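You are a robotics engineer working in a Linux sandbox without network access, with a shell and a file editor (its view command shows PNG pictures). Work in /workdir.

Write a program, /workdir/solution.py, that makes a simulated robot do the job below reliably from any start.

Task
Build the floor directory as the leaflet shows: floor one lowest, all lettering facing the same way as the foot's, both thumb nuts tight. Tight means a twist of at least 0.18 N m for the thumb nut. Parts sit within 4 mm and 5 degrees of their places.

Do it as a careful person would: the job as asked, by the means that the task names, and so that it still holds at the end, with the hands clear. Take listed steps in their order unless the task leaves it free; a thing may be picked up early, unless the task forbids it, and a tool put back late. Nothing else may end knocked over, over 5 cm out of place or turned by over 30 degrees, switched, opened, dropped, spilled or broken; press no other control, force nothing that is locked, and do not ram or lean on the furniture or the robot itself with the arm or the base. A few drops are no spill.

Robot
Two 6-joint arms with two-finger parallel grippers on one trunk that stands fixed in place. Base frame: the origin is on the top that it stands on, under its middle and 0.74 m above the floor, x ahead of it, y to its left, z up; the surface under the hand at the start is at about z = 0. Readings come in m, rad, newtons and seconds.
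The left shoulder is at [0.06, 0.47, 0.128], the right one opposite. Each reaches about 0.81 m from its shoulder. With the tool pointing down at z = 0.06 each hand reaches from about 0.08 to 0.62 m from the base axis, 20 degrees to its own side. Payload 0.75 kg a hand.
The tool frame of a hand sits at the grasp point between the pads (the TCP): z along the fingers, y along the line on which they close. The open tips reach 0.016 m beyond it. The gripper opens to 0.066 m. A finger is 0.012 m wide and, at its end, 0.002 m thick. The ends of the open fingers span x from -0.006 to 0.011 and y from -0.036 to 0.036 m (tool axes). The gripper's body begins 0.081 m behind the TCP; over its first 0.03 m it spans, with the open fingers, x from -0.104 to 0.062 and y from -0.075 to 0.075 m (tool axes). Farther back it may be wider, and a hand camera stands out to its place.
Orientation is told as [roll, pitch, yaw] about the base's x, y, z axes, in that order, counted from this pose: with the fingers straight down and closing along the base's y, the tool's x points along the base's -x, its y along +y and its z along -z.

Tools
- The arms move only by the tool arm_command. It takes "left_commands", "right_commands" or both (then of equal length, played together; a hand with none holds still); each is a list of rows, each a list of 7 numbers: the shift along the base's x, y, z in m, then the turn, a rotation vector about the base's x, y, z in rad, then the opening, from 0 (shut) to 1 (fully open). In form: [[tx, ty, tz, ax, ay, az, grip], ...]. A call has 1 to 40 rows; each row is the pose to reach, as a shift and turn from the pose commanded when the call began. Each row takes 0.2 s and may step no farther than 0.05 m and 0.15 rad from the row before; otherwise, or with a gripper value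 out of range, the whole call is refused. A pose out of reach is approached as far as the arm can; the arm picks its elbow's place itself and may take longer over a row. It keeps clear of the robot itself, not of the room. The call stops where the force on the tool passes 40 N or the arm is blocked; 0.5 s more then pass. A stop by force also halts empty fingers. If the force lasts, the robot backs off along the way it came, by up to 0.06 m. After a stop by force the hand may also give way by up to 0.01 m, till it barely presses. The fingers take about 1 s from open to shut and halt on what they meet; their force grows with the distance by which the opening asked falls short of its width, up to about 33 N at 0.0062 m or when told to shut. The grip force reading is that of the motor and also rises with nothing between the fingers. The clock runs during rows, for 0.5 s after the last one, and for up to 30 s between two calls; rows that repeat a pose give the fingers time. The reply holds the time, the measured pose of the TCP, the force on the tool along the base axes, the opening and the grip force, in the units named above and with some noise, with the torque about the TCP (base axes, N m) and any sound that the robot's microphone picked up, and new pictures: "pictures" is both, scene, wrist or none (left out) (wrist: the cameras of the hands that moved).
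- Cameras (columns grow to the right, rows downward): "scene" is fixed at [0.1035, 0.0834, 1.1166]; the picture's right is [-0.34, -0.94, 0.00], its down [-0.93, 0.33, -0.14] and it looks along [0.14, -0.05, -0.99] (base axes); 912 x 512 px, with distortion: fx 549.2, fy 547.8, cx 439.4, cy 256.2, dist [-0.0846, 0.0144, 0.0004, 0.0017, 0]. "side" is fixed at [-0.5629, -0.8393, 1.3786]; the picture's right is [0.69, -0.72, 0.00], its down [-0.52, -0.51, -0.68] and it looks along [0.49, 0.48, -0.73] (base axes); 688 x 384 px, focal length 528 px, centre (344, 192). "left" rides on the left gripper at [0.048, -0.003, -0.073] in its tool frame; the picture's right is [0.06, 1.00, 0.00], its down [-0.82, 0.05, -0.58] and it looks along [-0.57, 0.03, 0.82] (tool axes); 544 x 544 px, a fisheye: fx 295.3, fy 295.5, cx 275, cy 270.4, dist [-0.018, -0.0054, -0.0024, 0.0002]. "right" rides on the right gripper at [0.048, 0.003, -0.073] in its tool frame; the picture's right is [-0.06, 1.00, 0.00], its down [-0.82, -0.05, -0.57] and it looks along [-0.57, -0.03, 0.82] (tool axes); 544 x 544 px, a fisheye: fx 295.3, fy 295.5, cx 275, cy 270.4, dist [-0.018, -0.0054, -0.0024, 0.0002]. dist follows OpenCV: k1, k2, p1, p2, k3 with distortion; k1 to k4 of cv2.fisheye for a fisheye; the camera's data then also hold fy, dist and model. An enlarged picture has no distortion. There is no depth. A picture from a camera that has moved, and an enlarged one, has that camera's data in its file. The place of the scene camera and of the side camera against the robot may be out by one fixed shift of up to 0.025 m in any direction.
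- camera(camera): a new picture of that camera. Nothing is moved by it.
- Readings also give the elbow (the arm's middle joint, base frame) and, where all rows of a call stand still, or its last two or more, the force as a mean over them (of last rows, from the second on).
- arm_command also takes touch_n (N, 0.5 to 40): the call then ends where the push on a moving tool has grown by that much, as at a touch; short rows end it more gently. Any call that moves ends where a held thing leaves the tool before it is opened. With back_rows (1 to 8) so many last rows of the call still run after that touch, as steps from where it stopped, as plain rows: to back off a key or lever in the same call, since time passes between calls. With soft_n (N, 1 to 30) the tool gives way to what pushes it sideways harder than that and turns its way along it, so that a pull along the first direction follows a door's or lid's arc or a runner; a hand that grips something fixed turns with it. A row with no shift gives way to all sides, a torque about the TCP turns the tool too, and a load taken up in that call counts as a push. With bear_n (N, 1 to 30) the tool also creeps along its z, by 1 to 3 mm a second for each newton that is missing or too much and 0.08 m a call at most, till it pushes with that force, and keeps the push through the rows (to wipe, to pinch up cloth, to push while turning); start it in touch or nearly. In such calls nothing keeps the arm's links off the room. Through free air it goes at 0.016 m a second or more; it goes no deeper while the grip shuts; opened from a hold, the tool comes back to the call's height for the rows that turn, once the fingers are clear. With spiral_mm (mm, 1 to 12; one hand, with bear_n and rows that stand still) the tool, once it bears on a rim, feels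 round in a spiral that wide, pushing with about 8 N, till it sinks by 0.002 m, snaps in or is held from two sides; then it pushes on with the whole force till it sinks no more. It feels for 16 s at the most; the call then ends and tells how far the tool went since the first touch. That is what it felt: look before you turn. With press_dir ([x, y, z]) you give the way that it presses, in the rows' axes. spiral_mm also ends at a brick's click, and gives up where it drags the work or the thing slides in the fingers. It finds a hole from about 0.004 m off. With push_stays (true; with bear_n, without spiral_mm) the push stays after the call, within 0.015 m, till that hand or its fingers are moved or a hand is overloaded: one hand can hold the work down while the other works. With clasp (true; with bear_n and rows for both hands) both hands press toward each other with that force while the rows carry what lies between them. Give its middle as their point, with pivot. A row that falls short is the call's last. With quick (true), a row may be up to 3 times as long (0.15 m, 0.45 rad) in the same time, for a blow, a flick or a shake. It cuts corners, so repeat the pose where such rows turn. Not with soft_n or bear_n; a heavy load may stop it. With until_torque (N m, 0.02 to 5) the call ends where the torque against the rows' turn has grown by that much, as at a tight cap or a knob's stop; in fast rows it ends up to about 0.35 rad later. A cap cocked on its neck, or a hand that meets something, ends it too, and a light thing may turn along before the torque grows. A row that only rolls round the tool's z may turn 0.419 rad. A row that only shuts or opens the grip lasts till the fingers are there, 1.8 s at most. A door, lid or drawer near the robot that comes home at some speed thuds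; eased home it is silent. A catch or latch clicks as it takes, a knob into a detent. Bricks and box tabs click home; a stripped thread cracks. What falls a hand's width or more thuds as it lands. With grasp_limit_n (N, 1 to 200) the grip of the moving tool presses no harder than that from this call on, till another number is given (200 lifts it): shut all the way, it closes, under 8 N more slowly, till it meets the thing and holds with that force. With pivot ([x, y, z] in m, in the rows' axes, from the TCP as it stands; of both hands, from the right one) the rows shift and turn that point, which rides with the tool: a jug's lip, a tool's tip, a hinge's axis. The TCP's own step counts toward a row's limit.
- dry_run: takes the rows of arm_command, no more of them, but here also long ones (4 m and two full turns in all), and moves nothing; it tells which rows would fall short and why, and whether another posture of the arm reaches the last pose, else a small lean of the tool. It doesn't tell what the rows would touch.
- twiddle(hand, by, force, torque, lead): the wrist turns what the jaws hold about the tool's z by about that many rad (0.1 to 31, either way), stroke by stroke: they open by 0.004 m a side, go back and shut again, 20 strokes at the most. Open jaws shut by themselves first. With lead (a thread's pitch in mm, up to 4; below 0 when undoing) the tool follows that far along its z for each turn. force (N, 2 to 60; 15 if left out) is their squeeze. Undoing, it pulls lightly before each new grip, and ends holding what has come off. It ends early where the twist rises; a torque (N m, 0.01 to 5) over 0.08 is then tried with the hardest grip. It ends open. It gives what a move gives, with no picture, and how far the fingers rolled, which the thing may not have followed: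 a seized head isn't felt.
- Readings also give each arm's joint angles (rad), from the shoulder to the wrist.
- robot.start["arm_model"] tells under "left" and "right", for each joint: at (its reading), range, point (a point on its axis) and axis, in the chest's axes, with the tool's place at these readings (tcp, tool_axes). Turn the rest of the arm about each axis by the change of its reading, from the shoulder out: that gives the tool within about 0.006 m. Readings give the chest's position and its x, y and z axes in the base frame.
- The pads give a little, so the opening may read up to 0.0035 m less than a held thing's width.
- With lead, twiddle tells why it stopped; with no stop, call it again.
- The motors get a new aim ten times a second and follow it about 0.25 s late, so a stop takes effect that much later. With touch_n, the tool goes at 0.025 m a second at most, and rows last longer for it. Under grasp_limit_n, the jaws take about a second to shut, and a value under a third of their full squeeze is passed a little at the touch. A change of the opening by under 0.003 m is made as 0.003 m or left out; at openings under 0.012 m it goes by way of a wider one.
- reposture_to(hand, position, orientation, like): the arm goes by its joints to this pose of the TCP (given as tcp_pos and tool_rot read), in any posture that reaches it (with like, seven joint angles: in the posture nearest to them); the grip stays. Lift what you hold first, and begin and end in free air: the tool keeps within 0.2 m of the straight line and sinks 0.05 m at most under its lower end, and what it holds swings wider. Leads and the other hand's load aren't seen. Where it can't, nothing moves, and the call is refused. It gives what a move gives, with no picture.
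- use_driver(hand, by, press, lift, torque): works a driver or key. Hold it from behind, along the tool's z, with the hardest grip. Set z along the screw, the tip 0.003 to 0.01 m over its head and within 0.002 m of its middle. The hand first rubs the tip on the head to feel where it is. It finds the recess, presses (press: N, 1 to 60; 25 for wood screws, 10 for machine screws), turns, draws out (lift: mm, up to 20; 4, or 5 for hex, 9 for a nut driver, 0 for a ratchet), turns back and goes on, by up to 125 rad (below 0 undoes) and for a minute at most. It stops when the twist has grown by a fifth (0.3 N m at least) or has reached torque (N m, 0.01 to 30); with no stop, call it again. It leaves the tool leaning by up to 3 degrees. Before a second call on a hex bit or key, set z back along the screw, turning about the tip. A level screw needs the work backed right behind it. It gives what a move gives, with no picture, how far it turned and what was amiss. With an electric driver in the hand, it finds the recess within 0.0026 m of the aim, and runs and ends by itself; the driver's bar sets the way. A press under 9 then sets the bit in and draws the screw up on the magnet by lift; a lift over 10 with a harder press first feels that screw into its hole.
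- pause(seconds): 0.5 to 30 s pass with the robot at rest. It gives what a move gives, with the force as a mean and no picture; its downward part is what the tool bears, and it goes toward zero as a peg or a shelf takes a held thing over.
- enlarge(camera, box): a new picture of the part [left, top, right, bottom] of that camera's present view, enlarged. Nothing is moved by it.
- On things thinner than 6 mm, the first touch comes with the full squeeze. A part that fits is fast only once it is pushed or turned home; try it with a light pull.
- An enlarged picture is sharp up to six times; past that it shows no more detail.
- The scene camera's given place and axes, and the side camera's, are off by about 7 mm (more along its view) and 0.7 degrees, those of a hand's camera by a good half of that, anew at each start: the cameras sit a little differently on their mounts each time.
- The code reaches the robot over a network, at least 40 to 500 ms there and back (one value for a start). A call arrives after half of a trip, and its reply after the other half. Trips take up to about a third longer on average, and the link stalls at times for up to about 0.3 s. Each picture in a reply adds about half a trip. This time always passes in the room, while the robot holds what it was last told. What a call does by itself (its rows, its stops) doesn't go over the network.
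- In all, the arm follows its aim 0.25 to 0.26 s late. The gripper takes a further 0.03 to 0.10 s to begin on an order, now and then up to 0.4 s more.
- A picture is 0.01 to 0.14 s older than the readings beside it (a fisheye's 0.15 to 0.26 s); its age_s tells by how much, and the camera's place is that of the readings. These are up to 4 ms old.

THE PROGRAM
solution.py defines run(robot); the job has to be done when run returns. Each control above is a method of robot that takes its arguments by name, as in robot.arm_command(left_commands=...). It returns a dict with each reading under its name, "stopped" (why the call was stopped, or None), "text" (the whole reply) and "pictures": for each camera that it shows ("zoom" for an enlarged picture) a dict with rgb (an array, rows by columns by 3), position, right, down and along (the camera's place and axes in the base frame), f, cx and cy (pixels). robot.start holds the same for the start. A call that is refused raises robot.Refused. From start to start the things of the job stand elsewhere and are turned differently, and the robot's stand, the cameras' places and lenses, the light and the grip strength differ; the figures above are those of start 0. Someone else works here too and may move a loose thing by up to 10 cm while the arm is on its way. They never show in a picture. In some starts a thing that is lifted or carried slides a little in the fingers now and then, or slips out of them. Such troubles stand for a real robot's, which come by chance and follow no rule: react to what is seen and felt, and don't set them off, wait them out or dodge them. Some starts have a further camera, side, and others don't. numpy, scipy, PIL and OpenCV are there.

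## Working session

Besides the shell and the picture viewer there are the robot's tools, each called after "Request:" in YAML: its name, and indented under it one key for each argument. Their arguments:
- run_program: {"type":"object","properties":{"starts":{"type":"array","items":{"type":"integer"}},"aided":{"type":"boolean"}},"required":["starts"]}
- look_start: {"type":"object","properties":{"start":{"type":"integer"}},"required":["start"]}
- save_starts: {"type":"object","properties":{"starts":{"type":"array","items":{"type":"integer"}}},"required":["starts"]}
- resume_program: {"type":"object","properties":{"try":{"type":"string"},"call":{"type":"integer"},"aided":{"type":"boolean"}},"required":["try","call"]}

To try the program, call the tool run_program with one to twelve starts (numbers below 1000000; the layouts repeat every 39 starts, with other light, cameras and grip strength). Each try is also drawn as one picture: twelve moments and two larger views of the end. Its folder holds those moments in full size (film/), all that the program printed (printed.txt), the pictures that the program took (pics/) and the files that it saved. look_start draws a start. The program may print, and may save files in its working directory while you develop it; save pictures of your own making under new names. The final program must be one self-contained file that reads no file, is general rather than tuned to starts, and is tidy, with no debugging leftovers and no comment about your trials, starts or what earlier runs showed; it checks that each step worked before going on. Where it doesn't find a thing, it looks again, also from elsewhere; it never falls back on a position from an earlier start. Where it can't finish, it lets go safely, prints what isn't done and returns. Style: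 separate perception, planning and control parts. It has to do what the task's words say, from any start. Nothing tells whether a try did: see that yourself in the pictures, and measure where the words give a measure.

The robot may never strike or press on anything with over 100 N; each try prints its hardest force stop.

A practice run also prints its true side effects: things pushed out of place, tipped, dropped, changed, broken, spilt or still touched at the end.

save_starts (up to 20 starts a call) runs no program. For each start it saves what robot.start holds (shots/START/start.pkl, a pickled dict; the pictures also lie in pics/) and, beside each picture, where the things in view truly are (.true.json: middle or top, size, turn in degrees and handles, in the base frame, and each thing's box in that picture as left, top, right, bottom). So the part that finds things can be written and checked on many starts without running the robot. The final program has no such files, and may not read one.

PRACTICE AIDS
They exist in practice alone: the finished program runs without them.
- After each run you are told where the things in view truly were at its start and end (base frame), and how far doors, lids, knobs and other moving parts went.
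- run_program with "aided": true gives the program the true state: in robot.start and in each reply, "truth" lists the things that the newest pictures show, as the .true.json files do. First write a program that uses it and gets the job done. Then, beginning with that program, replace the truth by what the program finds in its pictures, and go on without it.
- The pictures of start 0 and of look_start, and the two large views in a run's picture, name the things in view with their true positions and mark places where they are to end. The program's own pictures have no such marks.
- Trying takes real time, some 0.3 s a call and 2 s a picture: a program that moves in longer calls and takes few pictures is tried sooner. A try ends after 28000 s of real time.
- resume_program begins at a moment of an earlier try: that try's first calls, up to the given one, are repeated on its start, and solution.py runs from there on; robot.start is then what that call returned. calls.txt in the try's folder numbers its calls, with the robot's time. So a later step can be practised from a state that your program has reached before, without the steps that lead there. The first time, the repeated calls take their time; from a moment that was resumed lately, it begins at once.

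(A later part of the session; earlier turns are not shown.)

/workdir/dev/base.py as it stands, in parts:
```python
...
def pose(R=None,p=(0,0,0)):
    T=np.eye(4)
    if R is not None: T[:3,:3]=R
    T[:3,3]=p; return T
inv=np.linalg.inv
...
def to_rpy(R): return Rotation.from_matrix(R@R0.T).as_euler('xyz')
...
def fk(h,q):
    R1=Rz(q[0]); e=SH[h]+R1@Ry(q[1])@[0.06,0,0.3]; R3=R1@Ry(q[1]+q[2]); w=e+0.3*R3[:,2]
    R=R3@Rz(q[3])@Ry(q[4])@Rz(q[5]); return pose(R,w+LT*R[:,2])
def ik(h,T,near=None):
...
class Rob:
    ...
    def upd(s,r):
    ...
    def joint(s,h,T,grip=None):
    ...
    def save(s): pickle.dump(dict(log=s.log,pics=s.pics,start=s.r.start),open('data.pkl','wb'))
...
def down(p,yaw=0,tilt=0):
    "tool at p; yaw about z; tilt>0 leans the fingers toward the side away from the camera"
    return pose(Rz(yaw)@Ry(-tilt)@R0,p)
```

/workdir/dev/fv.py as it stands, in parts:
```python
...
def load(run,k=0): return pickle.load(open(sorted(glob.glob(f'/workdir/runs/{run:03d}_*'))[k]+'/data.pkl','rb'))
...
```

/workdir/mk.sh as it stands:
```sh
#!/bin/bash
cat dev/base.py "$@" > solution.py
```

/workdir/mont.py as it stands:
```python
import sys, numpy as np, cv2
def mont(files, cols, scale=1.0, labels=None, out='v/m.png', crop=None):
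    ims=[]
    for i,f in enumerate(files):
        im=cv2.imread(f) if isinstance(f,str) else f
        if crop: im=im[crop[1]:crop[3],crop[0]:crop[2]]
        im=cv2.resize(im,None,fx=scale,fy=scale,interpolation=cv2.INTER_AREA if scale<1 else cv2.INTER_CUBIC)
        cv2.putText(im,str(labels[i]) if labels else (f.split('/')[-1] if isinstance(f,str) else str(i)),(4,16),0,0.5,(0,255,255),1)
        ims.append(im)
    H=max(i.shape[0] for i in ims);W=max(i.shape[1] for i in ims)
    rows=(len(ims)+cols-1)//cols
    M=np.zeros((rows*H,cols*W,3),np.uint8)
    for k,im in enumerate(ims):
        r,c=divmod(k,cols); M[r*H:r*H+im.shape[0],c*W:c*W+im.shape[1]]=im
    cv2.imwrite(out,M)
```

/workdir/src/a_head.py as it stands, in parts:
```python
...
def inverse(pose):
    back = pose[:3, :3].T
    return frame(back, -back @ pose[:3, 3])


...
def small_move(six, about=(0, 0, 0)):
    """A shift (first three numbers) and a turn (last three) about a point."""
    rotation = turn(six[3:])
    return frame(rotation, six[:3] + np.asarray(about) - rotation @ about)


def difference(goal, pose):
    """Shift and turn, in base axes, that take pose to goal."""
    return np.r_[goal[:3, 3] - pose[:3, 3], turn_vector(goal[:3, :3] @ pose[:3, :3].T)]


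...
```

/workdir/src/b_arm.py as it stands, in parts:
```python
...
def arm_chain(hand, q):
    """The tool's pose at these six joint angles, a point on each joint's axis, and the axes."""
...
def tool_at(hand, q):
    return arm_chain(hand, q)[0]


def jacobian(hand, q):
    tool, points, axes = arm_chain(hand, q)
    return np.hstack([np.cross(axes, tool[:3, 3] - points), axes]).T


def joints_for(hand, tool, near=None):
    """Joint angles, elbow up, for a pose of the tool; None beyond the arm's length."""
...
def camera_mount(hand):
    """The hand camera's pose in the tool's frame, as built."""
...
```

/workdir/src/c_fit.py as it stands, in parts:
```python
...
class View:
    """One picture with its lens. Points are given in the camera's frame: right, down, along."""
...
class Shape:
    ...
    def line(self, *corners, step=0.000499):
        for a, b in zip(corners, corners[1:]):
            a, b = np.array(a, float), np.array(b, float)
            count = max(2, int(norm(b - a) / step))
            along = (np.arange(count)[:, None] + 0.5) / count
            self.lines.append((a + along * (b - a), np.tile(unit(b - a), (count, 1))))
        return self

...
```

```bash
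cd /workdir && cat > dev/f1.py <<'E'
from fv import *
import collections
L=pickle.load(open('layouts.pkl','rb'))
print(collections.Counter(tuple(x['centre'][:2]) for s in L for x in L[s] if x['name']=='sign foot'))
for r,start in enumerate((0,12,14,23)):
    d=load(6,r)
    for h in HANDS:
        rows=[];pc=None;pq=None
        for e in d['log']:
            qm=joints_for(h,e['T'][h],e['q'][h]); qc=joints_for(h,e['cmd'][h],qm)
            if qm is None or qc is None: continue
            if pc is not None and np.abs(qc-pc).max()>0.02:
                T,P,A=arm_chain(h,qm)
                g=[np.cross(A[j],T[:3,3]-0.1*T[:3,2]-P[j])[2] for j in range(6)]
                g2=[np.cross(A[j],P[2]-P[j])[2]*(j<2) for j in range(6)]
                rows.append((qc-qm,qm-pq,g,g2,qm-e['q'][h]))
            pc,pq=qc,qm
        E,M,G,G2,Q=map(np.array,zip(*rows)); s=f'{start} {h} n={len(E)} '
        for j in range(6):
            m=np.abs(M[:,j])>0.01
            X=np.c_[np.sign(M[m,j]),G[m,j],np.ones(m.sum())]
            c=np.linalg.lstsq(X,E[m,j],rcond=None)[0]; s+=f'| b{c[0]*1e3:5.1f} g{c[1]*1e3:5.0f} c{c[2]*1e3:4.0f} r{np.std(E[m,j]-X@c)*1e3:4.1f}'
        print(s)
    print(Q.mean(0),Q.std(0))
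E
python3 dev/f1.py
```

```text
Counter({(0.33, -0.07): 15, (0.33, 0.03): 7, (0.28, -0.02): 6, (0.33, -0.02): 2, (0.33, -0.12): 2, (0.28, -0.12): 2, (0.28, 0.08): 1, (0.28, 0.03): 1})
0 left n=29 | b  1.9 g    0 c  -6 r 4.7| b 17.2 g  -16 c -16 r 6.0| b 10.8 g  -21 c -14 r 8.8| b -0.4 g -394 c   7 r 4.5| b  6.8 g -109 c  -3 r 8.8| b  2.8 g    0 c -10 r 5.3
0 right n=30 | b  3.0 g    0 c   3 r 3.5| b 15.8 g   51 c   7 r 5.8| b 11.0 g  267 c  87 r 8.9| b  2.5 g -241 c  -4 r 5.1| b  3.5 g  -56 c  -5 r 7.3| b  4.4 g    0 c   2 r 3.8
[ 0.     -0.0021  0.0022  0.0004 -0.0009  0.0008] [0.0007 0.0009 0.0012 0.0009 0.001  0.0009]
12 left n=29 | b  3.1 g    0 c  -3 r 5.2| b 17.0 g   -4 c  -7 r 3.7| b 11.3 g    5 c  -4 r 6.2| b -0.4 g -494 c   5 r 5.5| b  6.4 g -186 c  -5 r 7.8| b  1.7 g    0 c  -7 r 6.2
12 right n=30 | b  2.7 g    0 c   2 r 3.8| b 19.1 g   42 c   4 r 4.5| b 10.7 g  203 c  64 r 4.2| b  3.6 g -224 c  -2 r 5.4| b  3.9 g  -83 c  -0 r 4.8| b  4.4 g    0 c   1 r 3.8
[ 0.0001 -0.0022  0.0023 -0.0001 -0.001   0.0012] [0.0008 0.0008 0.0011 0.001  0.0012 0.0009]
14 left n=29 | b  1.9 g    0 c  -5 r 4.1| b 16.3 g   24 c  -1 r 3.5| b  9.7 g   17 c   1 r 6.3| b  1.0 g -474 c   5 r 5.5| b  4.7 g -165 c  -6 r 7.0| b  3.1 g    0 c  -8 r 5.9
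14 right n=30 | b  3.6 g    0 c   3 r 3.7| b 19.1 g   79 c  18 r 4.2| b  8.6 g  156 c  50 r 5.7| b  3.1 g -303 c  -3 r 6.3| b  4.2 g  -14 c  -1 r 4.8| b  5.2 g    0 c   2 r 3.3
[ 0.     -0.002   0.0018  0.0004 -0.0011  0.0009] [0.0007 0.0009 0.0013 0.0009 0.0011 0.0012]
23 left n=29 | b  2.5 g    0 c  -6 r 4.7| b 15.4 g    6 c  -2 r 5.1| b  9.7 g   19 c  -5 r 9.1| b  1.2 g -363 c   9 r 4.4| b  7.3 g -238 c  -6 r 9.4| b  3.2 g    0 c -11 r 6.8
23 right n=30 | b  2.9 g    0 c   3 r 3.5| b 18.5 g   92 c  26 r 5.6| b 12.3 g  171 c  54 r 7.5| b  2.2 g -190 c  -4 r 5.4| b  3.6 g  -38 c  -1 r 5.6| b  4.0 g    0 c   2 r 3.2
[-0.0001 -0.002   0.0019  0.0002 -0.0008  0.0009] [0.0005 0.0008 0.0011 0.0008 0.001  0.001 ]
```

```bash
cd /workdir && cat > dev/f1.py <<'E'
from fv import *
from scipy.optimize import least_squares
for r,start in enumerate((0,12,14,23)):
    d=load(6,r)
    for h in HANDS:
        rows=[];pc=None;pq=None
        for e in d['log']:
            qm=joints_for(h,e['T'][h],e['q'][h]); qc=joints_for(h,e['cmd'][h],qm)
            if qm is None or qc is None: continue
            if pc is not None and np.abs(qc-pc).max()>0.02:
                T,P,A=arm_chain(h,qm)
                g=[np.cross(A[j],T[:3,3]-0.1*T[:3,2]-P[j])[2] for j in range(6)]
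                Ji=np.linalg.inv(jacobian(h,qc)); B=np.eye(6); B[3:,3:]=e['cmd'][h][:3,:3]
                rows.append((qc-qm,qm-pq,g,Ji@B,qm))
            pc,pq=qc,qm
        E,M,G,JI,Q=map(np.array,zip(*rows)); m=np.abs(M)>0.01
        def res(p): return ((E+JI@p[:6]-np.sign(M)*p[6:12]-G*p[12:18]-p[18:24])*m)
        f=least_squares(lambda p:np.r_[res(p).ravel(),p[12:18]*.01,p[18:]*.5],np.zeros(24),loss='soft_l1',f_scale=.002); p=f.x*1e3
        print(start,h,'off',p[:6].round(1),'band',p[6:12].round(1),'g',p[12:18].round(),'c',p[18:].round(1),'res',(res(f.x).std(0)*1e3).round(1), d['start'][h+'_tool_rot'])
        if start==12 and h=='right':
            for a,b in zip(E+JI@f.x[:6],M): print((a*1e3).round(1),(b*1e3).round())
E
python3 dev/f1.py
```

```text
0 left off [ -0.5   1.4   2.    6.5 -11.5  -0.2] band [ 3.2 18.7  9.8  2.   6.   5.8] g [ -0.  42.  -7.  51. 113.  -0.] c [-0.  -2.2 -2.6  1.  -3.1 -0. ] res [3.1 4.7 5.5 2.1 3.7 3.5] [0.005, 0.006, 0.0]
0 right off [  0.5  -0.7   5.3  -2.5 -18.8   2.1] band [ 4.  16.3 11.8  3.   4.2  4.9] g [  0.  59.   2. 207.  84.   0.] c [-2.8  2.5 -0.7  2.8 -4.8 -0. ] res [1.6 4.4 8.  2.2 5.4 3.2] [-0.002, 0.01, 0.005]
12 left off [ -0.3   1.1   3.8   5.1 -14.3  -2.4] band [ 4.1 17.6 10.5  1.8  5.5  5.1] g [  0.  48. -11. 156.  31.   0.] c [ 2.2  0.9 -6.5  0.5 -2.6  0. ] res [1.8 2.1 2.6 1.3 3.  3.1] [0.005, 0.007, 0.0]
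12 right off [  0.3   0.1   7.2   0.5 -18.6   0.6] band [ 3.6 19.8 10.5  4.1  4.7  4.5] g [  0.  44.  44. 181.  -7.   0.] c [-0.3 -0.9  0.3  0.5  4.6 -0. ] res [1.9 2.2 2.8 2.4 3.1 3.5] [0.002, 0.009, 0.003]
[  1.    2.5 -25.9   1.6   7.8   5.1] [   1.   18. -375.   -4.  346.    0.]
[ -4.2 -32.7   1.5   1.1   0.4  -5.3] [-181. -176.  228.    4.  -36. -175.]
[  3.7   1.7 -21.2  -3.1  10.4   1. ] [ 56. 379. -75. -37. -17.  53.]
[ -3.2 -32.8  -0.9   2.3   8.   -2.1] [ -55. -369.   74.   36.   11.  -53.]
[  5.4   1.2 -21.7  -7.7  -1.9  -0.5] [1255.  282. -255. -135. -281.  661.]
[  2.9   1.7 -23.9  -6.6  -3.    7. ] [ 157.   53. -121. -155.  -11.  202.]
[ -2.3  -1.2 -17.7 -10.6   9.7   4.8] [ -36.   17.   -4. -222.  173.  560.]
[ -4.3  -0.4 -23.4   4.5  10.2  -6.2] [  -71.   248.  -376.   474.   352. -1638.]
[  6.8 -40.6  -3.1 -10.5  -5.   13.2] [  20. -222.  419. -105. -779.  663.]
[  0.1 -37.1  -7.4   1.6  14.   -0.5] [ 10. -71.  82.  -2. 156. 110.]
[ -2.3   1.2 -28.2   7.2  13.6  -0.9] [ -19.  177. -250.  256.   55. -692.]
[-11.6 -39.9   1.   21.5   0.4 -11.3] [-345. -255.  346.  357. -140. -542.]
[  3.6  -5.8 -22.9  -6.3  13.1   7.8] [ 268.   -0.   -3. -497.   78.  948.]
[ -3.1   6.3 -33.5   9.9   6.3  -4.2] [-120.  171. -149.  317. -197. -633.]
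[  4.2  -0.5 -25.4  -8.3   9.2   7.7] [ 296.  132. -187. -614.   78. 1146.]
[ -4.3 -33.3 -22.3   8.3   8.6  -2.5] [ -335.    -4.   -63.   554.   346. -1351.]
[  2.4 -39.7  -0.9  -1.8   2.6   3.3] [  78. -127.  226. -133.   -6.  162.]
[ -4.2   3.8 -26.7   6.   12.7  -6. ] [-34.  -0. -33.  -2.   9. -29.]
[  3.1 -38.3  -7.4   2.    4.2   2.6] [ 34.  -1.  40.  -2. -11.  30.]
[  5.4 -38.8  -4.1  -0.1   1.1   4.3] [ 41. -39.  49.  -4. -13.  40.]
[ -2.6   2.1 -27.7   4.7  12.3  -4.5] [-35.  -1. -28.   1.   5. -33.]
[ -2.7  -3.1 -20.9   5.2   8.7  -2.8] [ -10.   35. -115.   22.   98. -149.]
[  3.8 -34.6  -2.3  -3.3  -2.4   9.2] [  4.   2.  90. -14. -84. 135.]
[  3.2 -41.4  -1.2  -4.   -3.   10.5] [ 12. -13.  93. -23. -86. 151.]
[ -2.1 -18.8 -23.2   3.2   9.7  -5.7] [  -6.   -3.  -72.   17.   74. -137.]
[ -5.7 -37.9  -4.7  11.1   1.6  -7.7] [-66.  -0.  25. 140. -30. -49.]
[  2.1 -17.6 -20.5  -1.4   8.7   3. ] [  62.   -1.  -28. -136.   31.   40.]
[  1.3  -0.2 -21.4  -3.7   8.8  -1.6] [  70.    7.  -37. -143.   44.   46.]
[ -3.1 -25.4  -4.2   5.3  -0.1  -0.8] [-64.   1.  20. 137. -35. -42.]
[ -5.3 -27.   -5.8   1.3   6.9   4.6] [-1160.  -393.   339.   -86.   173.   392.]
14 left off [ -1.2  -0.5   4.9   7.5 -12.9   2. ] band [ 2.8 16.7  9.7  2.9  3.9  5.8] g [  0.  48.  30.  47. 125.  -0.] c [-2.3 -0.4  0.7 -1.3  3.   0. ] res [1.6 2.1 3.7 2.1 2.9 3.2] [0.005, 0.009, 0.0]
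14 right off [ -0.8   0.6   4.3  -0.9 -18.4  -2.2] band [ 4.5 19.   8.1  3.8  4.8  6.2] g [ -0.  57.  -6.  96. 110.  -0.] c [ 1.9  0.2  0.4  1.2 -4.1  0. ] res [1.9 2.7 4.8 2.8 3.7 3.1] [-0.001, 0.009, -0.002]
23 left off [ -1.5   1.    3.9   9.5 -12.2   1.8] band [ 3.7 15.6  9.1  3.1  5.3  5.5] g [  0.  48.  23. 102.  34.   0.] c [-0.3  3.  -1.3  0.4  0.5 -0. ] res [3.  2.6 4.6 1.4 3.6 4. ] [0.007, 0.007, 0.0]
23 right off [ -0.5   1.2   4.1  -3.5 -18.1  -1.7] band [ 3.4 18.6 12.2  3.1  4.4  4.2] g [  0.  47.  10. 205. 120.   0.] c [ 1.5  1.1  0.5  2.4 -2.5 -0. ] res [2.6 3.9 6.  2.6 4.7 3.6] [-0.003, 0.011, 0.003]
```

```bash
cd /workdir && cat > dev/f2.py <<'E'
from fv import *
from scipy.optimize import least_squares
R=pickle.load(open('err.pkl','rb'))
for r,start in enumerate((0,12,14,23)):
    d=load(6,r)
    for h in HANDS:
        Q=np.array([joints_for(h,e['T'][h],e['q'][h]) for e in d['log']]); s=np.zeros(6); S=[]
        for k in range(len(Q)):
            if k: s=np.clip(s+(Q[k]-Q[k-1])/np.array([.009,.009,.009,.02,.02,.02]),-1,1)
            S.append(s)
        D=[]
        for e in R:
            if e['start']==start and e['h']==h and e['m']>.5:
                k=[i for i,l in enumerate(d['log']) if l['T'][h] is e['T'] or np.allclose(l['T'][h],e['T'],atol=1e-9)][0]
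                T,P,A=arm_chain(h,Q[k]); com=T[:3,3]-0.1*T[:3,2]-.02*T[:3,0]
                g=np.array([-np.cross(A[j],com-P[j])[2]-(j==1)*np.cross(A[j],P[2]-P[j])[2] for j in range(6)])
                W=np.linalg.inv(np.linalg.cholesky(e['cov']+np.diag([.0004]*3+[.002]*3)**2))
                D.append((Q[k],S[k],g,e['Tt'],W))
        for name,mask in (('off+play',[1,1,0,1]),('all',[1,1,1,1])):
            sg=np.r_[[.03]*6,[.02*mask[1]]*6,np.array([0,.03,.05,.2,.2,.2])*mask[2],[.001]*3,[.003]*3]
            def err(p): 
                p=p*sg; return [difference(Tt,tool_at(h,q+p[:6]-p[6:12]*s+p[12:18]*g)@small_move(p[18:])) for q,s,g,Tt,W in D]
            f=least_squares(lambda p:np.r_[np.concatenate([x[4]@e for x,e in zip(D,err(p))]),p],np.zeros(24),loss='soft_l1'); p=f.x*sg*1e3
            print(start,h[0],len(D),name[:3],'cost',round(f.cost),'off',p[:6].round(),'play',p[6:12].round(),'g',p[13:18].round() if mask[2] else '','rms',(np.median(np.abs(err(f.x)),0)*1.5e3).round(1))
E
python3 dev/f2.py
```

```text
0 l 18 off cost 28 off [ -2. -14.  11.  -9. -21. -33.] play [-1. -1. -2. -1. -2. -1.] g  rms [0.7 0.3 1.1 3.7 4.  2. ]
0 l 18 all cost 25 off [ -2. -20.  -0.  -8. -20. -33.] play [-1. -1. -2. -1. -2. -1.] g [  9.  40.  58. -23.  -1.] rms [0.6 0.3 0.7 2.6 3.1 1.5]
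0 r 18 off cost 28 off [  6. -15.  12.  12. -35.  25.] play [ 0. -0. -0.  0. -1. -1.] g  rms [0.7 0.5 0.7 1.5 3.4 1.3]
0 r 18 all cost 22 off [  6. -23.  21.  13. -31.  24.] play [ 0. -0. -0. -1. -1. -1.] g [ 13. -26.  97. -46. -10.] rms [0.7 0.4 0.5 2.2 3.4 1.2]
12 l 18 off cost 143 off [-8.  8.  0. 31. -8.  1.] play [ 3.  2.  2. -2.  3.  6.] g  rms [1.3 1.  0.9 3.8 4.7 5.9]
12 l 18 all cost 140 off [ -9.  15. -11.  32. -11.   0.] play [ 3.  1.  2. -1.  3.  6.] g [ -11.   43. -154. -143.   -8.] rms [1.5 1.  0.9 4.1 3.5 6.8]
12 r 17 off cost 145 off [ 17.  18. -10. -71.  22.  42.] play [4. 2. 3. 3. 6. 7.] g  rms [1.4 1.4 1.3 4.7 3.6 6.8]
12 r 17 all cost 138 off [ 17.  11. -51. -71.  23.  42.] play [3. 2. 3. 4. 5. 7.] g [  5. 115. -43.  37.  35.] rms [1.3 1.2 1.1 3.9 3.5 7.6]
14 l 18 off cost 22 off [ -6.  12. -10.  25.  13.  10.] play [1. 1. 1. 1. 1. 2.] g  rms [0.6 0.4 0.3 1.6 2.3 1.9]
14 l 18 all cost 20 off [ -7.  17. -10.  25.  12.  10.] play [1. 0. 1. 1. 1. 2.] g [ -9.  -2. -34.  -3.  23.] rms [0.6 0.4 0.3 1.4 2.3 2.1]
14 r 18 off cost 28 off [ -4.  17. -25. -16.  47. -38.] play [1. 1. 1. 0. 2. 2.] g  rms [0.7 0.5 0.7 1.3 3.8 2.3]
14 r 18 all cost 28 off [ -3.  17. -32. -16.  46. -38.] play [1. 0. 1. 1. 2. 2.] g [ -1.  25. -34. -16.  12.] rms [0.7 0.5 0.8 1.4 2.5 2.2]
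23 l 18 off cost 61 off [  2.  -8.   6. -15. -10.   9.] play [ 1.  1.  1. -0.  2.  4.] g  rms [1.1 0.4 0.6 1.7 3.1 2.9]
23 l 18 all cost 60 off [  2.  -8.  10. -15.  -9.   9.] play [ 1.  1.  2. -0.  2.  4.] g [  0. -11.  18. -32.  19.] rms [1.  0.4 0.6 2.  2.9 3. ]
23 r 18 off cost 37 off [-27. -17.  11.  65.   5. -21.] play [1. 0. 1. 1. 2. 1.] g  rms [0.8 0.4 0.6 2.3 2.6 2. ]
23 r 18 all cost 37 off [-27. -19.  13.  65.   5. -21.] play [1. 0. 1. 1. 2. 1.] g [ 3. -7. 26. 49. -9.] rms [0.8 0.4 0.6 2.1 3.2 2.1]
```

```bash
cd /workdir && cat > dev/f3.py <<'E'
from fv import *
R=pickle.load(open('err.pkl','rb'))
for r,start in ((1,12),):
    d=load(6,r)
    for h in HANDS:
        Q=np.array([joints_for(h,e['T'][h],e['q'][h]) for e in d['log']])
        for e in R:
            if e['start']==start and e['h']==h and e['m']>.5:
                k=[i for i,l in enumerate(d['log']) if np.allclose(l['T'][h],e['T'],atol=1e-9)][0]
                Ji=np.linalg.inv(jacobian(h,Q[k])); dq=Ji@difference(e['Tt'],e['T']); sd=np.sqrt(np.diag(Ji@e['cov']@Ji.T))
                print(h[0],e['tag'].ljust(6),round(e['m'],2),(dq*1e3).round(),'mv',((Q[k]-Q[k-1])*1e3).round(),'sd',(sd*1e3).round())
E
python3 dev/f3.py
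```

```text
l pose0  0.99 [ 1. -5.  4. 35.  3. -1.] mv [-1242.   559.  -360.    41.  -444.  -335.] sd [ 4.  9. 16.  5. 12.  5.]
l pose1  0.95 [-13.  18.  -8.  39.  -5. -12.] mv [   5. -465.  459.  -59. -250.  191.] sd [ 7.  8. 13.  9. 11. 10.]
l pose2  0.88 [-14.   1.   1.  33. -12.   6.] mv [   25.   127.   -53.    46.   399. -1033.] sd [4. 4. 5. 4. 4. 4.]
l pose3  0.96 [-14.   4.  -1.  38.   1. -14.] mv [-116.  223. -188.  -57. -142. 1272.] sd [3. 5. 8. 4. 7. 4.]
l pose4  0.94 [-16.   4.  -1.  36.  -4.  -4.] mv [  269.  -192.   214.   144.    31. -1185.] sd [4. 3. 4. 4. 3. 5.]
l pose5  0.93 [ -6.   7.  -6.  31.   8. -16.] mv [  70.  148.   43. -496. -314. 2058.] sd [2. 4. 5. 4. 5. 3.]
l pose6  0.91 [-11.  14.   6.  22. -23.  14.] mv [   6. -285.  -48.  193.  359. -389.] sd [5. 5. 6. 4. 5. 5.]
l pose7  0.91 [-11.  -1.  -0.  34.  -2.   5.] mv [ -179.   164.   221.   310.  -293. -1837.] sd [2. 2. 3. 3. 3. 4.]
l pose8  0.96 [-11.   7.   0.  37.   1. -12.] mv [ -77. -186. -163.  -92. -105. 1020.] sd [ 7.  7. 12.  9. 11.  9.]
l pose9  0.93 [-13.   3.  -2.  35.  -4.   0.] mv [ -21.  567. -782.    7.  682. -401.] sd [ 4.  9. 14.  4. 10.  3.]
l pose10 0.92 [-12.  12. -24.  30.  13.  -5.] mv [ 193. -350.  933.  -21. -629.  385.] sd [2. 2. 3. 3. 4. 4.]
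l pose11 0.93 [ 1. -1.  1. 26. -0. 26.] mv [-105.   10.    8.   50.  -43. -344.] sd [2. 2. 3. 3. 4. 4.]
l hyst0  0.93 [ -2.   7. -10.  31.   2.   3.] mv [-33.  -4.  30.  -1.  -9. -33.] sd [2. 2. 3. 3. 3. 3.]
l hyst1  0.91 [-18.  -2.   8.  32.  -6. -10.] mv [ 39.   5. -26.  -3.   4.  42.] sd [2. 2. 3. 3. 3. 3.]
l hyst2  0.91 [ -8.   3.  -2.  31.   1. -11.] mv [  4.   0.  14. -20. -38. 165.] sd [2. 2. 3. 3. 4. 3.]
l hyst3  0.91 [-7.  5.  0. 28. -5. 17.] mv [  -4.   -1.   -9.   18.   32. -163.] sd [2. 2. 2. 3. 3. 3.]
l hyst4  0.92 [ -7.  17. -17.  30.  23.  -2.] mv [  -4.  -48.   87.    6. -152.   -1.] sd [2. 2. 3. 3. 3. 3.]
l hyst5  0.91 [-10.  -7.  14.  33. -27.  -1.] mv [  5.  45. -88.  -8. 159.  -5.] sd [2. 2. 3. 3. 3. 3.]
r pose0  0.83 [ 12.  12. -13. -76.  29.  41.] mv [1255.  282. -255. -135. -281.  661.] sd [ 7. 10. 17.  7. 13.  8.]
r pose1  0.86 [  0.  17. -16. -55.  34.  22.] mv [ 157.   53. -121. -155.  -11.  202.] sd [ 7.  9. 17.  7. 12.  7.]
r pose3  0.54 [ 27.  -1.  -9. -28.  49.  69.] mv [  -71.   248.  -376.   474.   352. -1638.] sd [ 9. 17. 33.  8. 21.  7.]
r pose4  0.83 [ 16.  26. -32. -69.  50.  31.] mv [  20. -222.  419. -105. -779.  663.] sd [ 6. 10. 18.  8. 14.  7.]
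r pose5  0.85 [ 13.  25. -29. -67.  21.  31.] mv [ 10. -71.  82.  -2. 156. 110.] sd [ 7.  9. 17.  8. 12.  7.]
r pose6  0.86 [ 19.  17. -25. -80.  37.  59.] mv [ -19.  177. -250.  256.   55. -692.] sd [ 6.  9. 17.  7. 12.  5.]
r pose7  0.82 [ 37.  31. -39. -91.  37.  69.] mv [-345. -255.  346.  357. -140. -542.] sd [ 7.  8. 15.  8. 11.  8.]
r pose8  0.87 [  9.  16. -16. -59.  28.  28.] mv [ 268.   -0.   -3. -497.   78.  948.] sd [ 8.  8. 15.  8. 12.  8.]
r pose9  0.84 [ 27.  15. -26. -91.  46.  71.] mv [-120.  171. -149.  317. -197. -633.] sd [ 6.  9. 16.  8. 12.  7.]
r pose10 0.84 [  9.  18. -22. -55.  31.  21.] mv [ 296.  132. -187. -614.   78. 1146.] sd [ 5.  8. 16.  8. 11.  7.]
r pose11 0.81 [ 25.  23. -35. -81.  35.  62.] mv [ -335.    -4.   -63.   554.   346. -1351.] sd [ 5.  9. 15.  5. 10.  4.]
r hyst0  0.84 [ 13.  22. -36. -73.  38.  42.] mv [ 34.  -1.  40.  -2. -11.  30.] sd [ 5.  6. 10.  5.  8.  4.]
r hyst1  0.85 [ 26.  20. -22. -74.  33.  50.] mv [-35.  -1. -28.   1.   5. -33.] sd [ 5.  7. 11.  5.  8.  5.]
r hyst2  0.85 [ 21.  19. -30. -74.  38.  45.] mv [  4.   2.  90. -14. -84. 135.] sd [ 5.  6. 10.  5.  8.  4.]
r hyst3  0.82 [ 21.  20. -20. -76.  26.  55.] mv [  -6.   -3.  -72.   17.   74. -137.] sd [ 5.  6. 10.  5.  8.  5.]
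r hyst4  0.83 [ 18.  19. -26. -69.  35.  46.] mv [  62.   -1.  -28. -136.   31.   40.] sd [ 5.  6. 10.  5.  8.  5.]
r hyst5  0.82 [ 26.  19. -33. -85.  40.  51.] mv [-64.   1.  20. 137. -35. -42.] sd [ 5.  7. 11.  5.  8.  5.]
```

```bash
cd /workdir && cat > dev/f4.py <<'E'
from fv import *
for r,start in enumerate((0,12,14,23)):
    d=load(6,r)
    for h in HANDS:
        A=[];B=[];C=[]
        for p in d['pics']:
            if p['cam']!=h or 'gap' in p['tag']: continue
            Tg=View(p).given@inverse(camera_mount(h)); Tq=tool_at(h,p['q'][h]); T=p['T'][h]
            loc=lambda a,b:difference(inverse(b)@a,np.eye(4))*1e3
            A.append(loc(Tq,T));B.append(loc(Tg,T));C.append(loc(Tg,Tq))
        print(start,h[0],'q-T',np.mean(A,0).round(1),np.std(A,0).round(1),'cam-T',np.mean(B,0).round(1),np.std(B,0).round(1),[round(p.get('age_s',0),2) for p in d['pics'][20:22]], np.round(np.diff([e['t'] for e in d['log']][:4]),2))
d=load(6,0); print(d['start']['arm_model']['right'])
E
python3 dev/f4.py
```

```text
0 l q-T [-0.2  0.1  0.   0.2  0.5  0.7] [0.2 0.5 0.3 1.1 1.  1. ] cam-T [-0.4 -0.1  0.5  0.   1.1  0.4] [0.6 0.5 0.4 1.7 1.5 1.2] [0.16, 0.17] [1.9 1.7 1.6]
0 r q-T [-0.2 -0.1  0.3  0.   0.8 -1.1] [0.2 0.4 0.3 0.7 0.9 1. ] cam-T [-0.3 -0.2 -0.4 -0.7 -1.2  0.7] [0.5 0.4 0.5 1.9 2.6 1.5] [0.16, 0.17] [1.9 1.7 1.6]
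12 l q-T [-0.2  0.1  0.3 -0.   1.1  0.5] [0.2 0.3 0.3 0.9 0.8 0.7] cam-T [-0.4  0.1  0.5 -0.9  0.8 -1. ] [0.4 0.4 0.2 1.2 1.3 1.1] [0.19, 0.19] [1.6 1.4 1.2]
12 r q-T [-0.2 -0.1  0.3 -0.5  1.  -1. ] [0.2 0.4 0.3 1.  1.1 1. ] cam-T [-0.3 -0.2 -0.5 -0.4 -0.7 -1.2] [0.3 0.3 0.2 1.2 1.3 1.4] [0.19, 0.19] [1.6 1.4 1.2]
14 l q-T [-0.2  0.1  0.2  0.   0.8  0.8] [0.3 0.4 0.3 0.9 1.  1.2] cam-T [ 0.3 -0.6  0.4  0.2 -0.   0.7] [0.7 0.5 0.3 1.5 1.6 2.2] [0.17, 0.18] [1.8 1.5 1.2]
14 r q-T [-0.1 -0.2  0.4 -0.2  1.3 -0.9] [0.2 0.5 0.3 0.6 1.1 1.3] cam-T [ 0.2 -0.1 -0.6  0.2  0.3  1.1] [0.5 0.4 0.3 1.8 1.8 2.3] [0.17, 0.18] [1.8 1.5 1.2]
23 l q-T [-0.3  0.1  0.1 -0.3  0.4  0.4] [0.4 0.4 0.3 1.  1.2 0.8] cam-T [-0.1 -0.1  0.5 -2.4  1.7 -1.2] [0.5 0.4 0.3 1.4 1.9 1.1] [0.24, 0.24] [1.8 1.4 1.3]
23 r q-T [-0.2 -0.1  0.4 -0.3  0.7 -1.2] [0.3 0.4 0.3 1.1 0.8 1.1] cam-T [-0.3 -0.2 -0.5 -0.6 -3.  -0.9] [0.4 0.3 0.4 1.3 1.8 1.7] [0.24, 0.24] [1.8 1.4 1.3]
{'at': [0.00157, -0.0665, 0.0, 1.7291, -0.00227, 1.49086, -0.00436], 'range': [[-3.05433, 3.05433], [-1.81514, 1.22173], [0.0, 0.0], [0.03491, 3.10669], [-3.05433, 3.05433], [-1.8326, 2.19911], [-3.05433, 3.05433]], 'point': [[0.06, -0.47, -0.048], [0.06, -0.47, 0.0], [0.06, -0.47, 0.0], [0.0995, -0.4699, 0.3033], [0.2986, -0.4696, 0.285], [0.3982, -0.4695, 0.2758], [0.397, -0.4697, 0.1711]], 'axis': [[0.0, 0.0, 1.0], [-0.0016, 1.0, 0.0], [0.0, 0.0, 0.0], [-0.0016, 1.0, 0.0], [0.9958, 0.0015, -0.0916], [-0.0018, 1.0, -0.0022], [-0.0118, -0.0022, -0.9999]], 'slides': [False, False, False, False, False, False, False], 'tcp': [0.396, -0.4699, 0.0761], 'tool_axes': [[-0.9999, -0.0053, 0.011], [-0.0053, 1.0, -0.0022], [-0.011, -0.0022, -0.9999]]}
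```

```bash
cd /workdir && cat > exp/e3.py <<'E'
def run(robot):
    b=Rob(robot); np.set_printoptions(precision=1,suppress=True,linewidth=200)
    tr=robot.start['truth']; foot=np.array([x for x in tr if x['name']=='sign foot'][0]['centre'])
    h='right'
    def rep(h,T):
        b.cmd[h]=T.copy(); r=b.upd(robot.reposture_to(hand=h,position=[*map(float,T[:3,3])],orientation=[*map(float,to_rpy(T[:3,:3]))])); return r
    def pause(s=0.5): return b.upd(robot.pause(seconds=s))
    def show(tag,q0):
        q=ik(h,b.T[h],b.q[h]); print(tag.ljust(8),round(b.last['time_s'],1),'cmd',(ik(h,b.cmd[h],q)-q0)*1e3,'q',(q-q0)*1e3,'F',b.F[h])
    p=b.cmd[h][:3,3].copy(); p[2]=0.31; b.line(h,down(p))
    T=down([0.33,-0.07,0.30],1.57,0.2); q0=ik(h,T); print(q0)
    rep(h,T); show('rep',q0)
    for s in (.5,.5,1,2,4): pause(s); show('pause',q0)
    amp=np.array([1.5,4,3,1.5,2,2])*1e-3
    seq=list(range(1,13))+list(range(11,-13,-1))+list(range(-11,1))
    for k in seq:
        b.rows(h,[fk(h,q0+amp*k)]); pause(); show(f'ramp{k}',q0)
    for k in (15,-15,0,30,0):
        b.rows(h,[fk(h,q0+amp*(k+seq[-1])/2),fk(h,q0+amp*k)],quick=True); seq.append(k); show(f'step{k}',q0)
        for s in (.5,.5,2): pause(s); show('pause',q0)
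    def show2(tag): print(tag.ljust(8),'cmd',b.cmd[h][:3,3]*1e3,'tcp',b.T[h][:3,3]*1e3,'F',b.F[h],b.last.get('right_mean force'))
    P=foot*[1,1,0]+[-0.09,-0.08,0]
    b.joint(h,down(P+[0,0,0.3],1.57,0),0); b.joint(h,down(P+[0,0,0.04],1.57,0),0)
    for z in (30,20,15,10,5,0,-5,-10,-20,-10,0,10,20,30,40):
        b.line(h,down(P+[0,0,z/1e3],1.57,0),hold=2); show2('down')
    b.line(h,down(P+[0,0,0.045],1.57,0))
    for x in (40,60,70,80,90,100,120,140,100,60,0):
        b.line(h,down(P+[x/1e3,0,0.045],1.57,0),hold=2); show2('side')
    b.line(h,down(P+[0,0,0.04],1.57,0))
    r=b.line(h,down(P+[0,0,-0.02],1.57,0),step=.005,touch_n=5); show2('touch'); print(r['text'][:300])
    for k in range(2): b.rows(h,[b.cmd[h]]); show2('zero')
    for k in range(3): b.line(h,pose(None,[0,0,.01])@b.cmd[h],hold=2); show2('up')
    b.line(h,pose(None,[0,0,.1])@b.cmd[h],hold=2); show2('up')
    b.save()
E
./mk.sh exp/e3.py
```

```text
(no output)
```

Request:
run_program:
  starts: [12]
  aided: true

```text
start 12: the program ran to its end; ended at 175 s after 160 calls; force stops 1, the hardest at 46 N; side effects: none; picture: runs/007_start12/film.png
truly, at the start (base frame, m): grooved post middle [0.224, -0.255, 0.123], turned 171.0 degrees; grooved post middle [0.213, -0.324, 0.123], turned -99.0 degrees; top rail middle [0.418, -0.317, 0.01], turned -74.0 degrees; floor slat middle [0.31, 0.317, 0.019], turned -105.0 degrees; floor slat middle [0.223, 0.34, 0.019], turned -105.0 degrees; floor slat middle [0.368, 0.302, 0.019], turned -105.0 degrees; floor slat middle [0.252, 0.332, 0.019], turned -105.0 degrees; floor slat middle [0.194, 0.347, 0.019], turned -105.0 degrees; floor slat middle [0.339, 0.309, 0.019], turned -105.0 degrees; floor slat middle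 [0.281, 0.324, 0.019], turned -105.0 degrees; welcome plate middle [0.397, 0.294, 0.029], turned -105.0 degrees; thumb nut middle [0.436, -0.142, 0.009], turned 140.0 degrees; thumb nut middle [0.175, -0.148, 0.009], turned -32.0 degrees; slat holder middle [0.295, 0.321, 0.007], turned -105.0 degrees; post holder middle [0.218, -0.29, 0.015], turned -99.0 degrees; sign foot middle [0.28, 0.03, 0.018], turned -90.0 degrees
truly, at the end (base frame, m): grooved post middle [0.224, -0.255, 0.123], turned 171.0 degrees; grooved post middle [0.213, -0.324, 0.123], turned -99.0 degrees; top rail middle [0.418, -0.317, 0.01], turned -74.0 degrees; floor slat middle [0.31, 0.317, 0.019], turned -105.0 degrees; floor slat middle [0.223, 0.34, 0.019], turned -105.0 degrees; floor slat middle [0.368, 0.302, 0.019], turned -105.0 degrees; floor slat middle [0.252, 0.332, 0.019], turned -105.0 degrees; floor slat middle [0.194, 0.347, 0.019], turned -105.0 degrees; floor slat middle [0.339, 0.309, 0.019], turned -105.0 degrees; floor slat middle [0.281, 0.324, 0.019], turned -105.0 degrees; welcome plate middle [0.397, 0.294, 0.029], turned -105.0 degrees; thumb nut middle [0.436, -0.142, 0.009], turned 140.0 degrees; thumb nut middle [0.175, -0.148, 0.009], turned -32.0 degrees; sign foot middle [0.235, 0.03, 0.018], turned -105.0 degrees; post holder middle [0.218, -0.29, 0.015], turned -99.0 degrees; slat holder middle [0.295, 0.321, 0.007], turned -105.0 degrees
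-0.6 -5.1 -3.4] [-1.5, -5.51, -3.67]
down     cmd [190. -50.  20.] tcp [189.9 -55.2  25.2] F [ 1.1 -0.4 -6.3] [0.1, -1.04, -6.38]
down     cmd [190. -50.  30.] tcp [189.5 -54.8  34.5] F [ 0.5 -0.4 -7.2] [0.15, -0.14, -6.67]
down     cmd [190. -50.  40.] tcp [189.8 -54.1  44.2] F [-0.2  0.6 -6.9] [0.64, -0.04, -6.79]
side     cmd [230. -50.  45.] tcp [229.4 -50.3  66.3] F [ -4.6 -10.5  -0.9] [-4.1, -10.72, -1.33]
side     cmd [250. -50.  45.] tcp [248.8 -50.2  65.8] F [ -5.3 -11.2  -0.6] [-5.61, -11.28, -0.98]
side     cmd [260. -50.  45.] tcp [258.2 -50.   66.1] F [ -5.7 -11.4  -0.7] [-5.62, -11.56, -1.22]
side     cmd [270. -50.  45.] tcp [268.7 -50.3  66.2] F [ -6.4 -11.8  -1.7] [-6.0, -11.27, -0.94]
side     cmd [280. -50.  45.] tcp [278.6 -50.1  65.8] F [ -6.6 -11.   -1.2] [-6.03, -11.48, -1.25]
side     cmd [290. -50.  45.] tcp [288.2 -50.   65.9] F [ -6.6 -11.   -1.2] [-6.76, -11.46, -0.96]
side     cmd [310. -50.  45.] tcp [308.4 -49.6  66.2] F [ -7.6 -12.2  -0.5] [-7.03, -11.78, -1.44]
side     cmd [330. -50.  45.] tcp [328.3 -49.3  64.7] F [ -8.1 -12.5  -1.2] [-7.95, -12.11, -1.06]
side     cmd [290. -50.  45.] tcp [296.9 -53.   49.8] F [13.4 15.5 -3.6] [11.93, 14.75, -2.33]
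side     cmd [250. -50.  45.] tcp [267.8 -56.8  52. ] F [18.9 12.3 -2.9] [17.61, 12.09, -2.4]
side     cmd [190. -50.  45.] tcp [193.  -51.8  54.3] F [ 4.6 12.6  0.2] [7.16, 11.56, -0.7]
STOP stopped in row 3 (right hand): the force on the tool changed by as much as was asked; the commanded pose now lies on the row's line, as far along as the tool got
touch    cmd [190. -50. -20.] tcp [192.5 -52.2  54.3] F [-1.  -4.7 -1.8] None
time_s: 168.4
left_tcp_pos: [0.3382, 0.3397, 0.2988]
left_tool_rot: [0.005, 0.003, 0.0]
left_ft_force: [-1.1, -0.6, 0.5]
left_wrist_torque: [-0.01, -0.02, -0.04]
left_finger_gap: 0.066
left_grip_force: 0.1
left_joint angles: [0.44, -0.145, 0.0, 1.497, -0.003, 1.794, 0.438]
left_elbow: [0.0739, 0.462
zero     cmd [190. -50. -20.] tcp [192.5 -52.1  54.4] F [-1.3 -3.9 -1.3] [-1.84, -4.82, -1.39]
zero     cmd [190. -50. -20.] tcp [192.5 -52.   54.5] F [-1.5 -4.5 -2. ] [-1.2, -4.47, -1.36]
up       cmd [190. -50. -10.] tcp [191.8 -54.   57.5] F [-1.6 -4.  -4.3] [-1.23, -4.61, -4.26]
up       cmd [190. -50.   0.] tcp [192.  -53.6  62.8] F [-0.2 -1.1 -5.7] [-0.21, -1.9, -5.46]
up       cmd [190. -50.  10.] tcp [191.9 -54.2  70.4] F [ 0.8  0.5 -6.7] [0.38, 0.16, -6.92]
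up       cmd [190. -50. 110.] tcp [193.9 -49.1 171.5] F [-0.6  0.4 -5.6] [0.33, 1.13, -5.78]
```

```bash
cd /workdir && cut -c1-150 runs/007_start12/printed.txt | head -100 | sed 's/  */ /g' | awk 'NR<=7 || NR>=55 || NR<=45' | sed 's/cmd \[[^]]*\]//' | head -75; grep -A12 -m1 '^down' runs/007_start12/printed.txt | cut -c1-330
```

```text
[ 0.9 0.4 0.8 0.1 1.8 -0.6]
rep 3.2  q [-2. 4.1 11.5 -1.9 4. 8.6] F [-11. -12.5 -9.6]
pause 4.2  q [-1.8 5.8 8.7 -1.5 5.4 1.2] F [ -8.8 -10.4 -6.9]
pause 5.3  q [-0.9 5. 10.1 -3.4 3.6 1.5] F [-6.1 -9.2 -6.9]
pause 6.8  q [-1.7 4. 12.4 -2.1 0.8 0.9] F [-5.6 -9. -4.8]
pause 9.4  q [-1.4 5.4 10.4 -2.2 1.3 1.2] F [-5.8 -8.3 -4.8]
pause 13.9  q [-0.8 8.4 5.6 -2.2 3.1 2. ] F [-3. -5.3 -2.7]
ramp1 15.8  q [-0.4 8.1 7.6 0.3 -0.5 2.8] F [-5.4 -7. -4.1]
ramp2 17.6  q [ 2.2 10.8 9.6 0.2 0.8 4.8] F [1.9 0.6 3.9]
ramp3 19.4  q [ 2.7 15. 15.6 5.2 2.7 5.3] F [-4.5 -7.2 -3.1]
ramp4 21.3  q [ 3.9 17.5 22.1 4.3 3. 5.4] F [-0.7 -2.1 2.1]
ramp5 23.1  q [ 6.4 24.9 19.8 4.9 9.3 5.7] F [1.8 1.8 3.5]
ramp6 25.2  q [ 8.6 28.7 23.4 7.4 9.7 7.8] F [0.5 2. 3.8]
ramp7 27.0  q [ 9.2 31.2 28.6 7.4 10.6 7.7] F [-1.5 -4.2 -1.1]
ramp8 28.8  q [11.4 33.9 30.3 7.3 11. 9.6] F [-1.7 -2.3 1.1]
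ramp9 30.7  q [11.5 43.9 26.3 10.6 19.3 11.2] F [-1.5 -3. 0.3]
ramp10 32.5  q [15.1 43. 35.1 10.4 16.2 13. ] F [0.4 0.2 4.2]
ramp11 34.4  q [14.6 49.8 34. 15.1 21.3 23.4] F [-3.2 -4. -0.4]
ramp12 36.2  q [17.3 50.9 38.8 14.6 21. 23.6] F [1.2 0.3 4.9]
ramp11 38.0  q [17.3 50.4 40.7 14.5 19.7 23.4] F [-5.6 -7.7 -3.4]
ramp10 39.9  q [13.8 50.4 40.3 17.5 19.7 22.4] F [ -8.5 -11.6 -8. ]
ramp9 41.8  q [13.8 51.7 30.1 16. 23.8 23.1] F [-1.6 -2. 1. ]
ramp8 43.6  q [13.8 52.8 31.5 13.6 13.8 21.8] F [6.2 9.2 7.5]
ramp7 45.5  q [12.5 52.1 31.4 13.2 14.1 11.5] F [-4.7 -6.5 -7.8]
ramp6 47.3  q [ 9.7 50. 24.5 11.5 15.9 9.1] F [0.7 1.1 0.1]
ramp5 49.1  q [ 8.9 51.6 22.7 9.3 8.6 7.6] F [ 7.7 11.2 6.3]
ramp4 51.0  q [ 7.8 50.5 22.9 6.9 4.4 5.9] F [5.3 7.7 2.5]
ramp3 52.8  q [ 7.1 48.8 18.3 4.8 6.7 6.3] F [-0.1 -1.4 -5.5]
ramp2 54.7  q [ 3.8 49. 12.8 3.3 2.5 4.1] F [10.7 15.1 8.6]
ramp1 56.7  q [ 3.6 47.2 1.6 1.3 10.3 3.8] F [ 7.7 11.4 5.2]
ramp0 58.9  q [ 1.3 41.3 6.6 -0.1 3.1 2.1] F [-0.5 -1. -6.3]
ramp-1 60.7  q [ 0.5 37.6 4.8 -1.7 -1.2 1.4] F [ 9.8 13.2 7. ]
ramp-2 62.5  q [-0.1 33.8 4.6 -2. -8.4 0. ] F [ 9.8 12.8 7.5]
ramp-3 64.3  q [ -1.7 27.7 1.9 -3.5 -10.6 -1.9] F [12.1 17. 10.1]
ramp-4 66.2  q [ -4.6 26.6 -12.6 -3.8 -0.4 -2.1] F [4.6 6.9 1.7]
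ramp-5 68.1  q [ -4.7 18.9 -3.7 -5.9 -13.9 -4.7] F [10.2 14.6 8. ]
ramp-6 70.1  q [ -8.4 17. -11.6 -7. -12.5 -9.4] F [ 2.6 4. -2.9]
ramp-7 72.1  q [ -9.3 11. -7.3 -12.9 -16.1 -11.4] F [ 3.8 5.7 -0.2]
ramp-8 74.1  q [ -8.6 10.2 -13.9 -15.5 -15.5 -10.4] F [ 8.2 11.1 4.9]
ramp-9 75.9  q [ -9.9 5.5 -17.6 -16.1 -15.3 -12.8] F [4.5 6.9 1.4]
ramp-10 77.7  q [-12.4 4.9 -21.2 -16.7 -15.5 -16.7] F [ 1.8 3.8 -1.6]
ramp-11 79.5  q [-14.2 -1.7 -21.2 -15.6 -20.6 -19.1] F [6.1 7.9 3.5]
ramp-12 81.3  q [-15.4 -2.4 -29.5 -17.1 -17.8 -18.5] F [7.5 8.3 2.9]
ramp-11 83.2  q [-15.3 -3.6 -29.4 -18.8 -17.9 -18.7] F [4.7 7.6 2.9]
ramp-10 85.0  q [-16.2 -4.4 -15.2 -16.2 -28. -20.4] F [12.1 15.3 11.2]
ramp0 103.3  q [-2.4 3.7 3.8 -0.6 -2.9 -2.4] F [-5.8 -6.7 -3.8]
step15 104.2  q [18.8 63.7 41.8 21.7 27.2 22.9] F [ 1.1 -0.7 2.2]
pause 105.3  q [19.8 64.1 44.5 21.3 26.2 23.6] F [0.3 0.4 2.7]
pause 106.3  q [19.6 65.2 44.1 22.4 27.4 23.7] F [ 0.4 -0.4 0.8]
pause 108.9  q [19.2 66.8 43.5 23. 29.2 23.6] F [-1.1 -1.7 1.4]
step-15 109.9  q [-19.3 -17.3 -30.6 -20.3 -24.8 -24.4] F [5.5 6.8 2.1]
pause 110.9  q [-19.5 -23. -30.6 -21.9 -33.8 -23.6] F [ 9.2 14.2 8.9]
pause 112.0  q [-18.9 -24.6 -28.2 -23.7 -35.7 -23.4] F [ 9.7 12.5 8.6]
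pause 114.5  q [-20. -24.6 -30.3 -22.8 -34.4 -24. ] F [ 8.3 11.2 7.5]
step0 115.5  q [ 1.5 0.8 1.7 -8.2 -6.8 2.2] F [0.2 0.9 3.5]
pause 116.5  q [ 1.4 2.6 2.9 -4.6 -3.5 0.6] F [-2.7 -3.3 0.1]
pause 117.6  q [ 1.7 4.4 3.6 -4.5 -3.5 2.7] F [-3.4 -3.6 -1.4]
pause 120.2  q [ 2. 3.4 7. -4.6 -5.9 2.7] F [-2.9 -3.6 -2. ]
step30 121.1  q [ 42.6 119.6 94.9 40.8 50.4 52.3] F [0.9 0.3 3. ]
pause 122.2  q [ 43.7 120.6 98.1 40. 49.2 53.1] F [0.6 0.4 2. ]
pause 123.2  q [ 43.7 122.1 96.9 40.7 51.6 53.6] F [ 0.2 -1. 3.2]
pause 125.8  q [ 43.8 123.6 97. 41.3 52.7 54. ] F [1. 2. 4.8]
step0 126.8  q [ 3.5 43.9 22.6 3.2 0.1 8.1] F [ 0.4 1.3 -2. ]
pause 127.8  q [ 3.6 41.8 23.6 1.4 -6. 4.8] F [ 3. 3.6 -3. ]
pause 128.8  q [ 2.8 41.5 21.1 2.7 -4.8 4.6] F [ 3. 3.1 -2.4]
pause 131.4  q [ 3. 40.5 19. 1.4 -5.1 4.8] F [ 3.1 4.2 -0.4]
down  tcp [189.6 -51.3 29.2] F [1.5 2.5 4.4] [0.43, 1.71, 4.37]
down  tcp [190. -51.1 19.8] F [-0.5 1.7 4.7] [0.38, 1.72, 4.37]
down  tcp [190. -51. 17.9] F [-0.7 -1.8 14.7] [-0.89, -0.73, 13.69]
down  tcp [190. -51. 17.8] F [-1.4 -2.6 23.8] [-1.33, -1.52, 23.32]
down  tcp [190. -51. 17.7] F [-2.4 -7.3 32. ] [-2.9, -7.57, 31.38]
STOP stopped in row 3 (right hand): the force on the tool passed its limit at 46 N (the readings are from after the stop); the commanded pose is now t
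down  tcp [191.2 -51. 18.2] F [-0.5 -2.7 -1.3] [-4.09, -10.43, 38.01]
down  tcp [191.2 -49.9 18. ] F [0. 0.9 4.9] [1.31, 1.63, 4.33]
down  tcp [191.3 -49.9 17.8] F [ 1.2 1.3 17.3] [0.6, 0.11, 16.15]
down     cmd [190. -50.  30.] tcp [189.6 -51.3  29.2] F [1.5 2.5 4.4] [0.43, 1.71, 4.37]
down     cmd [190. -50.  20.] tcp [190.  -51.1  19.8] F [-0.5  1.7  4.7] [0.38, 1.72, 4.37]
down     cmd [190. -50.  15.] tcp [190.  -51.   17.9] F [-0.7 -1.8 14.7] [-0.89, -0.73, 13.69]
down     cmd [190. -50.  10.] tcp [190.  -51.   17.8] F [-1.4 -2.6 23.8] [-1.33, -1.52, 23.32]
down     cmd [190. -50.   5.] tcp [190.  -51.   17.7] F [-2.4 -7.3 32. ] [-2.9, -7.57, 31.38]
STOP stopped in row 3 (right hand): the force on the tool passed its limit at 46 N (the readings are from after the stop); the commanded pose is now the measured one
down     cmd [190. -50.   0.] tcp [191.2 -51.   18.2] F [-0.5 -2.7 -1.3] [-4.09, -10.43, 38.01]
down     cmd [190. -50.  -5.] tcp [191.2 -49.9  18. ] F [0.  0.9 4.9] [1.31, 1.63, 4.33]
down     cmd [190. -50. -10.] tcp [191.3 -49.9  17.8] F [ 1.2  1.3 17.3] [0.6, 0.11, 16.15]
down     cmd [190. -50. -20.] tcp [191.5 -50.   17.7] F [-1.8 -7.9 29.4] [-1.21, -7.16, 28.73]
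down     cmd [190. -50. -10.] tcp [191.4 -50.   17.9] F [-3.8 -8.5 10.1] [-2.63, -7.83, 12.67]
down     cmd [190. -50.   0.] tcp [190.6 -52.6  18.7] F [-2.4 -9.3 -1.1] [-2.38, -8.9, -0.61]
down     cmd [190. -50.  10.] tcp [190.4 -53.2  22. ] F [-0.6 -5.1 -3.4] [-1.5, -5.51, -3.67]
```

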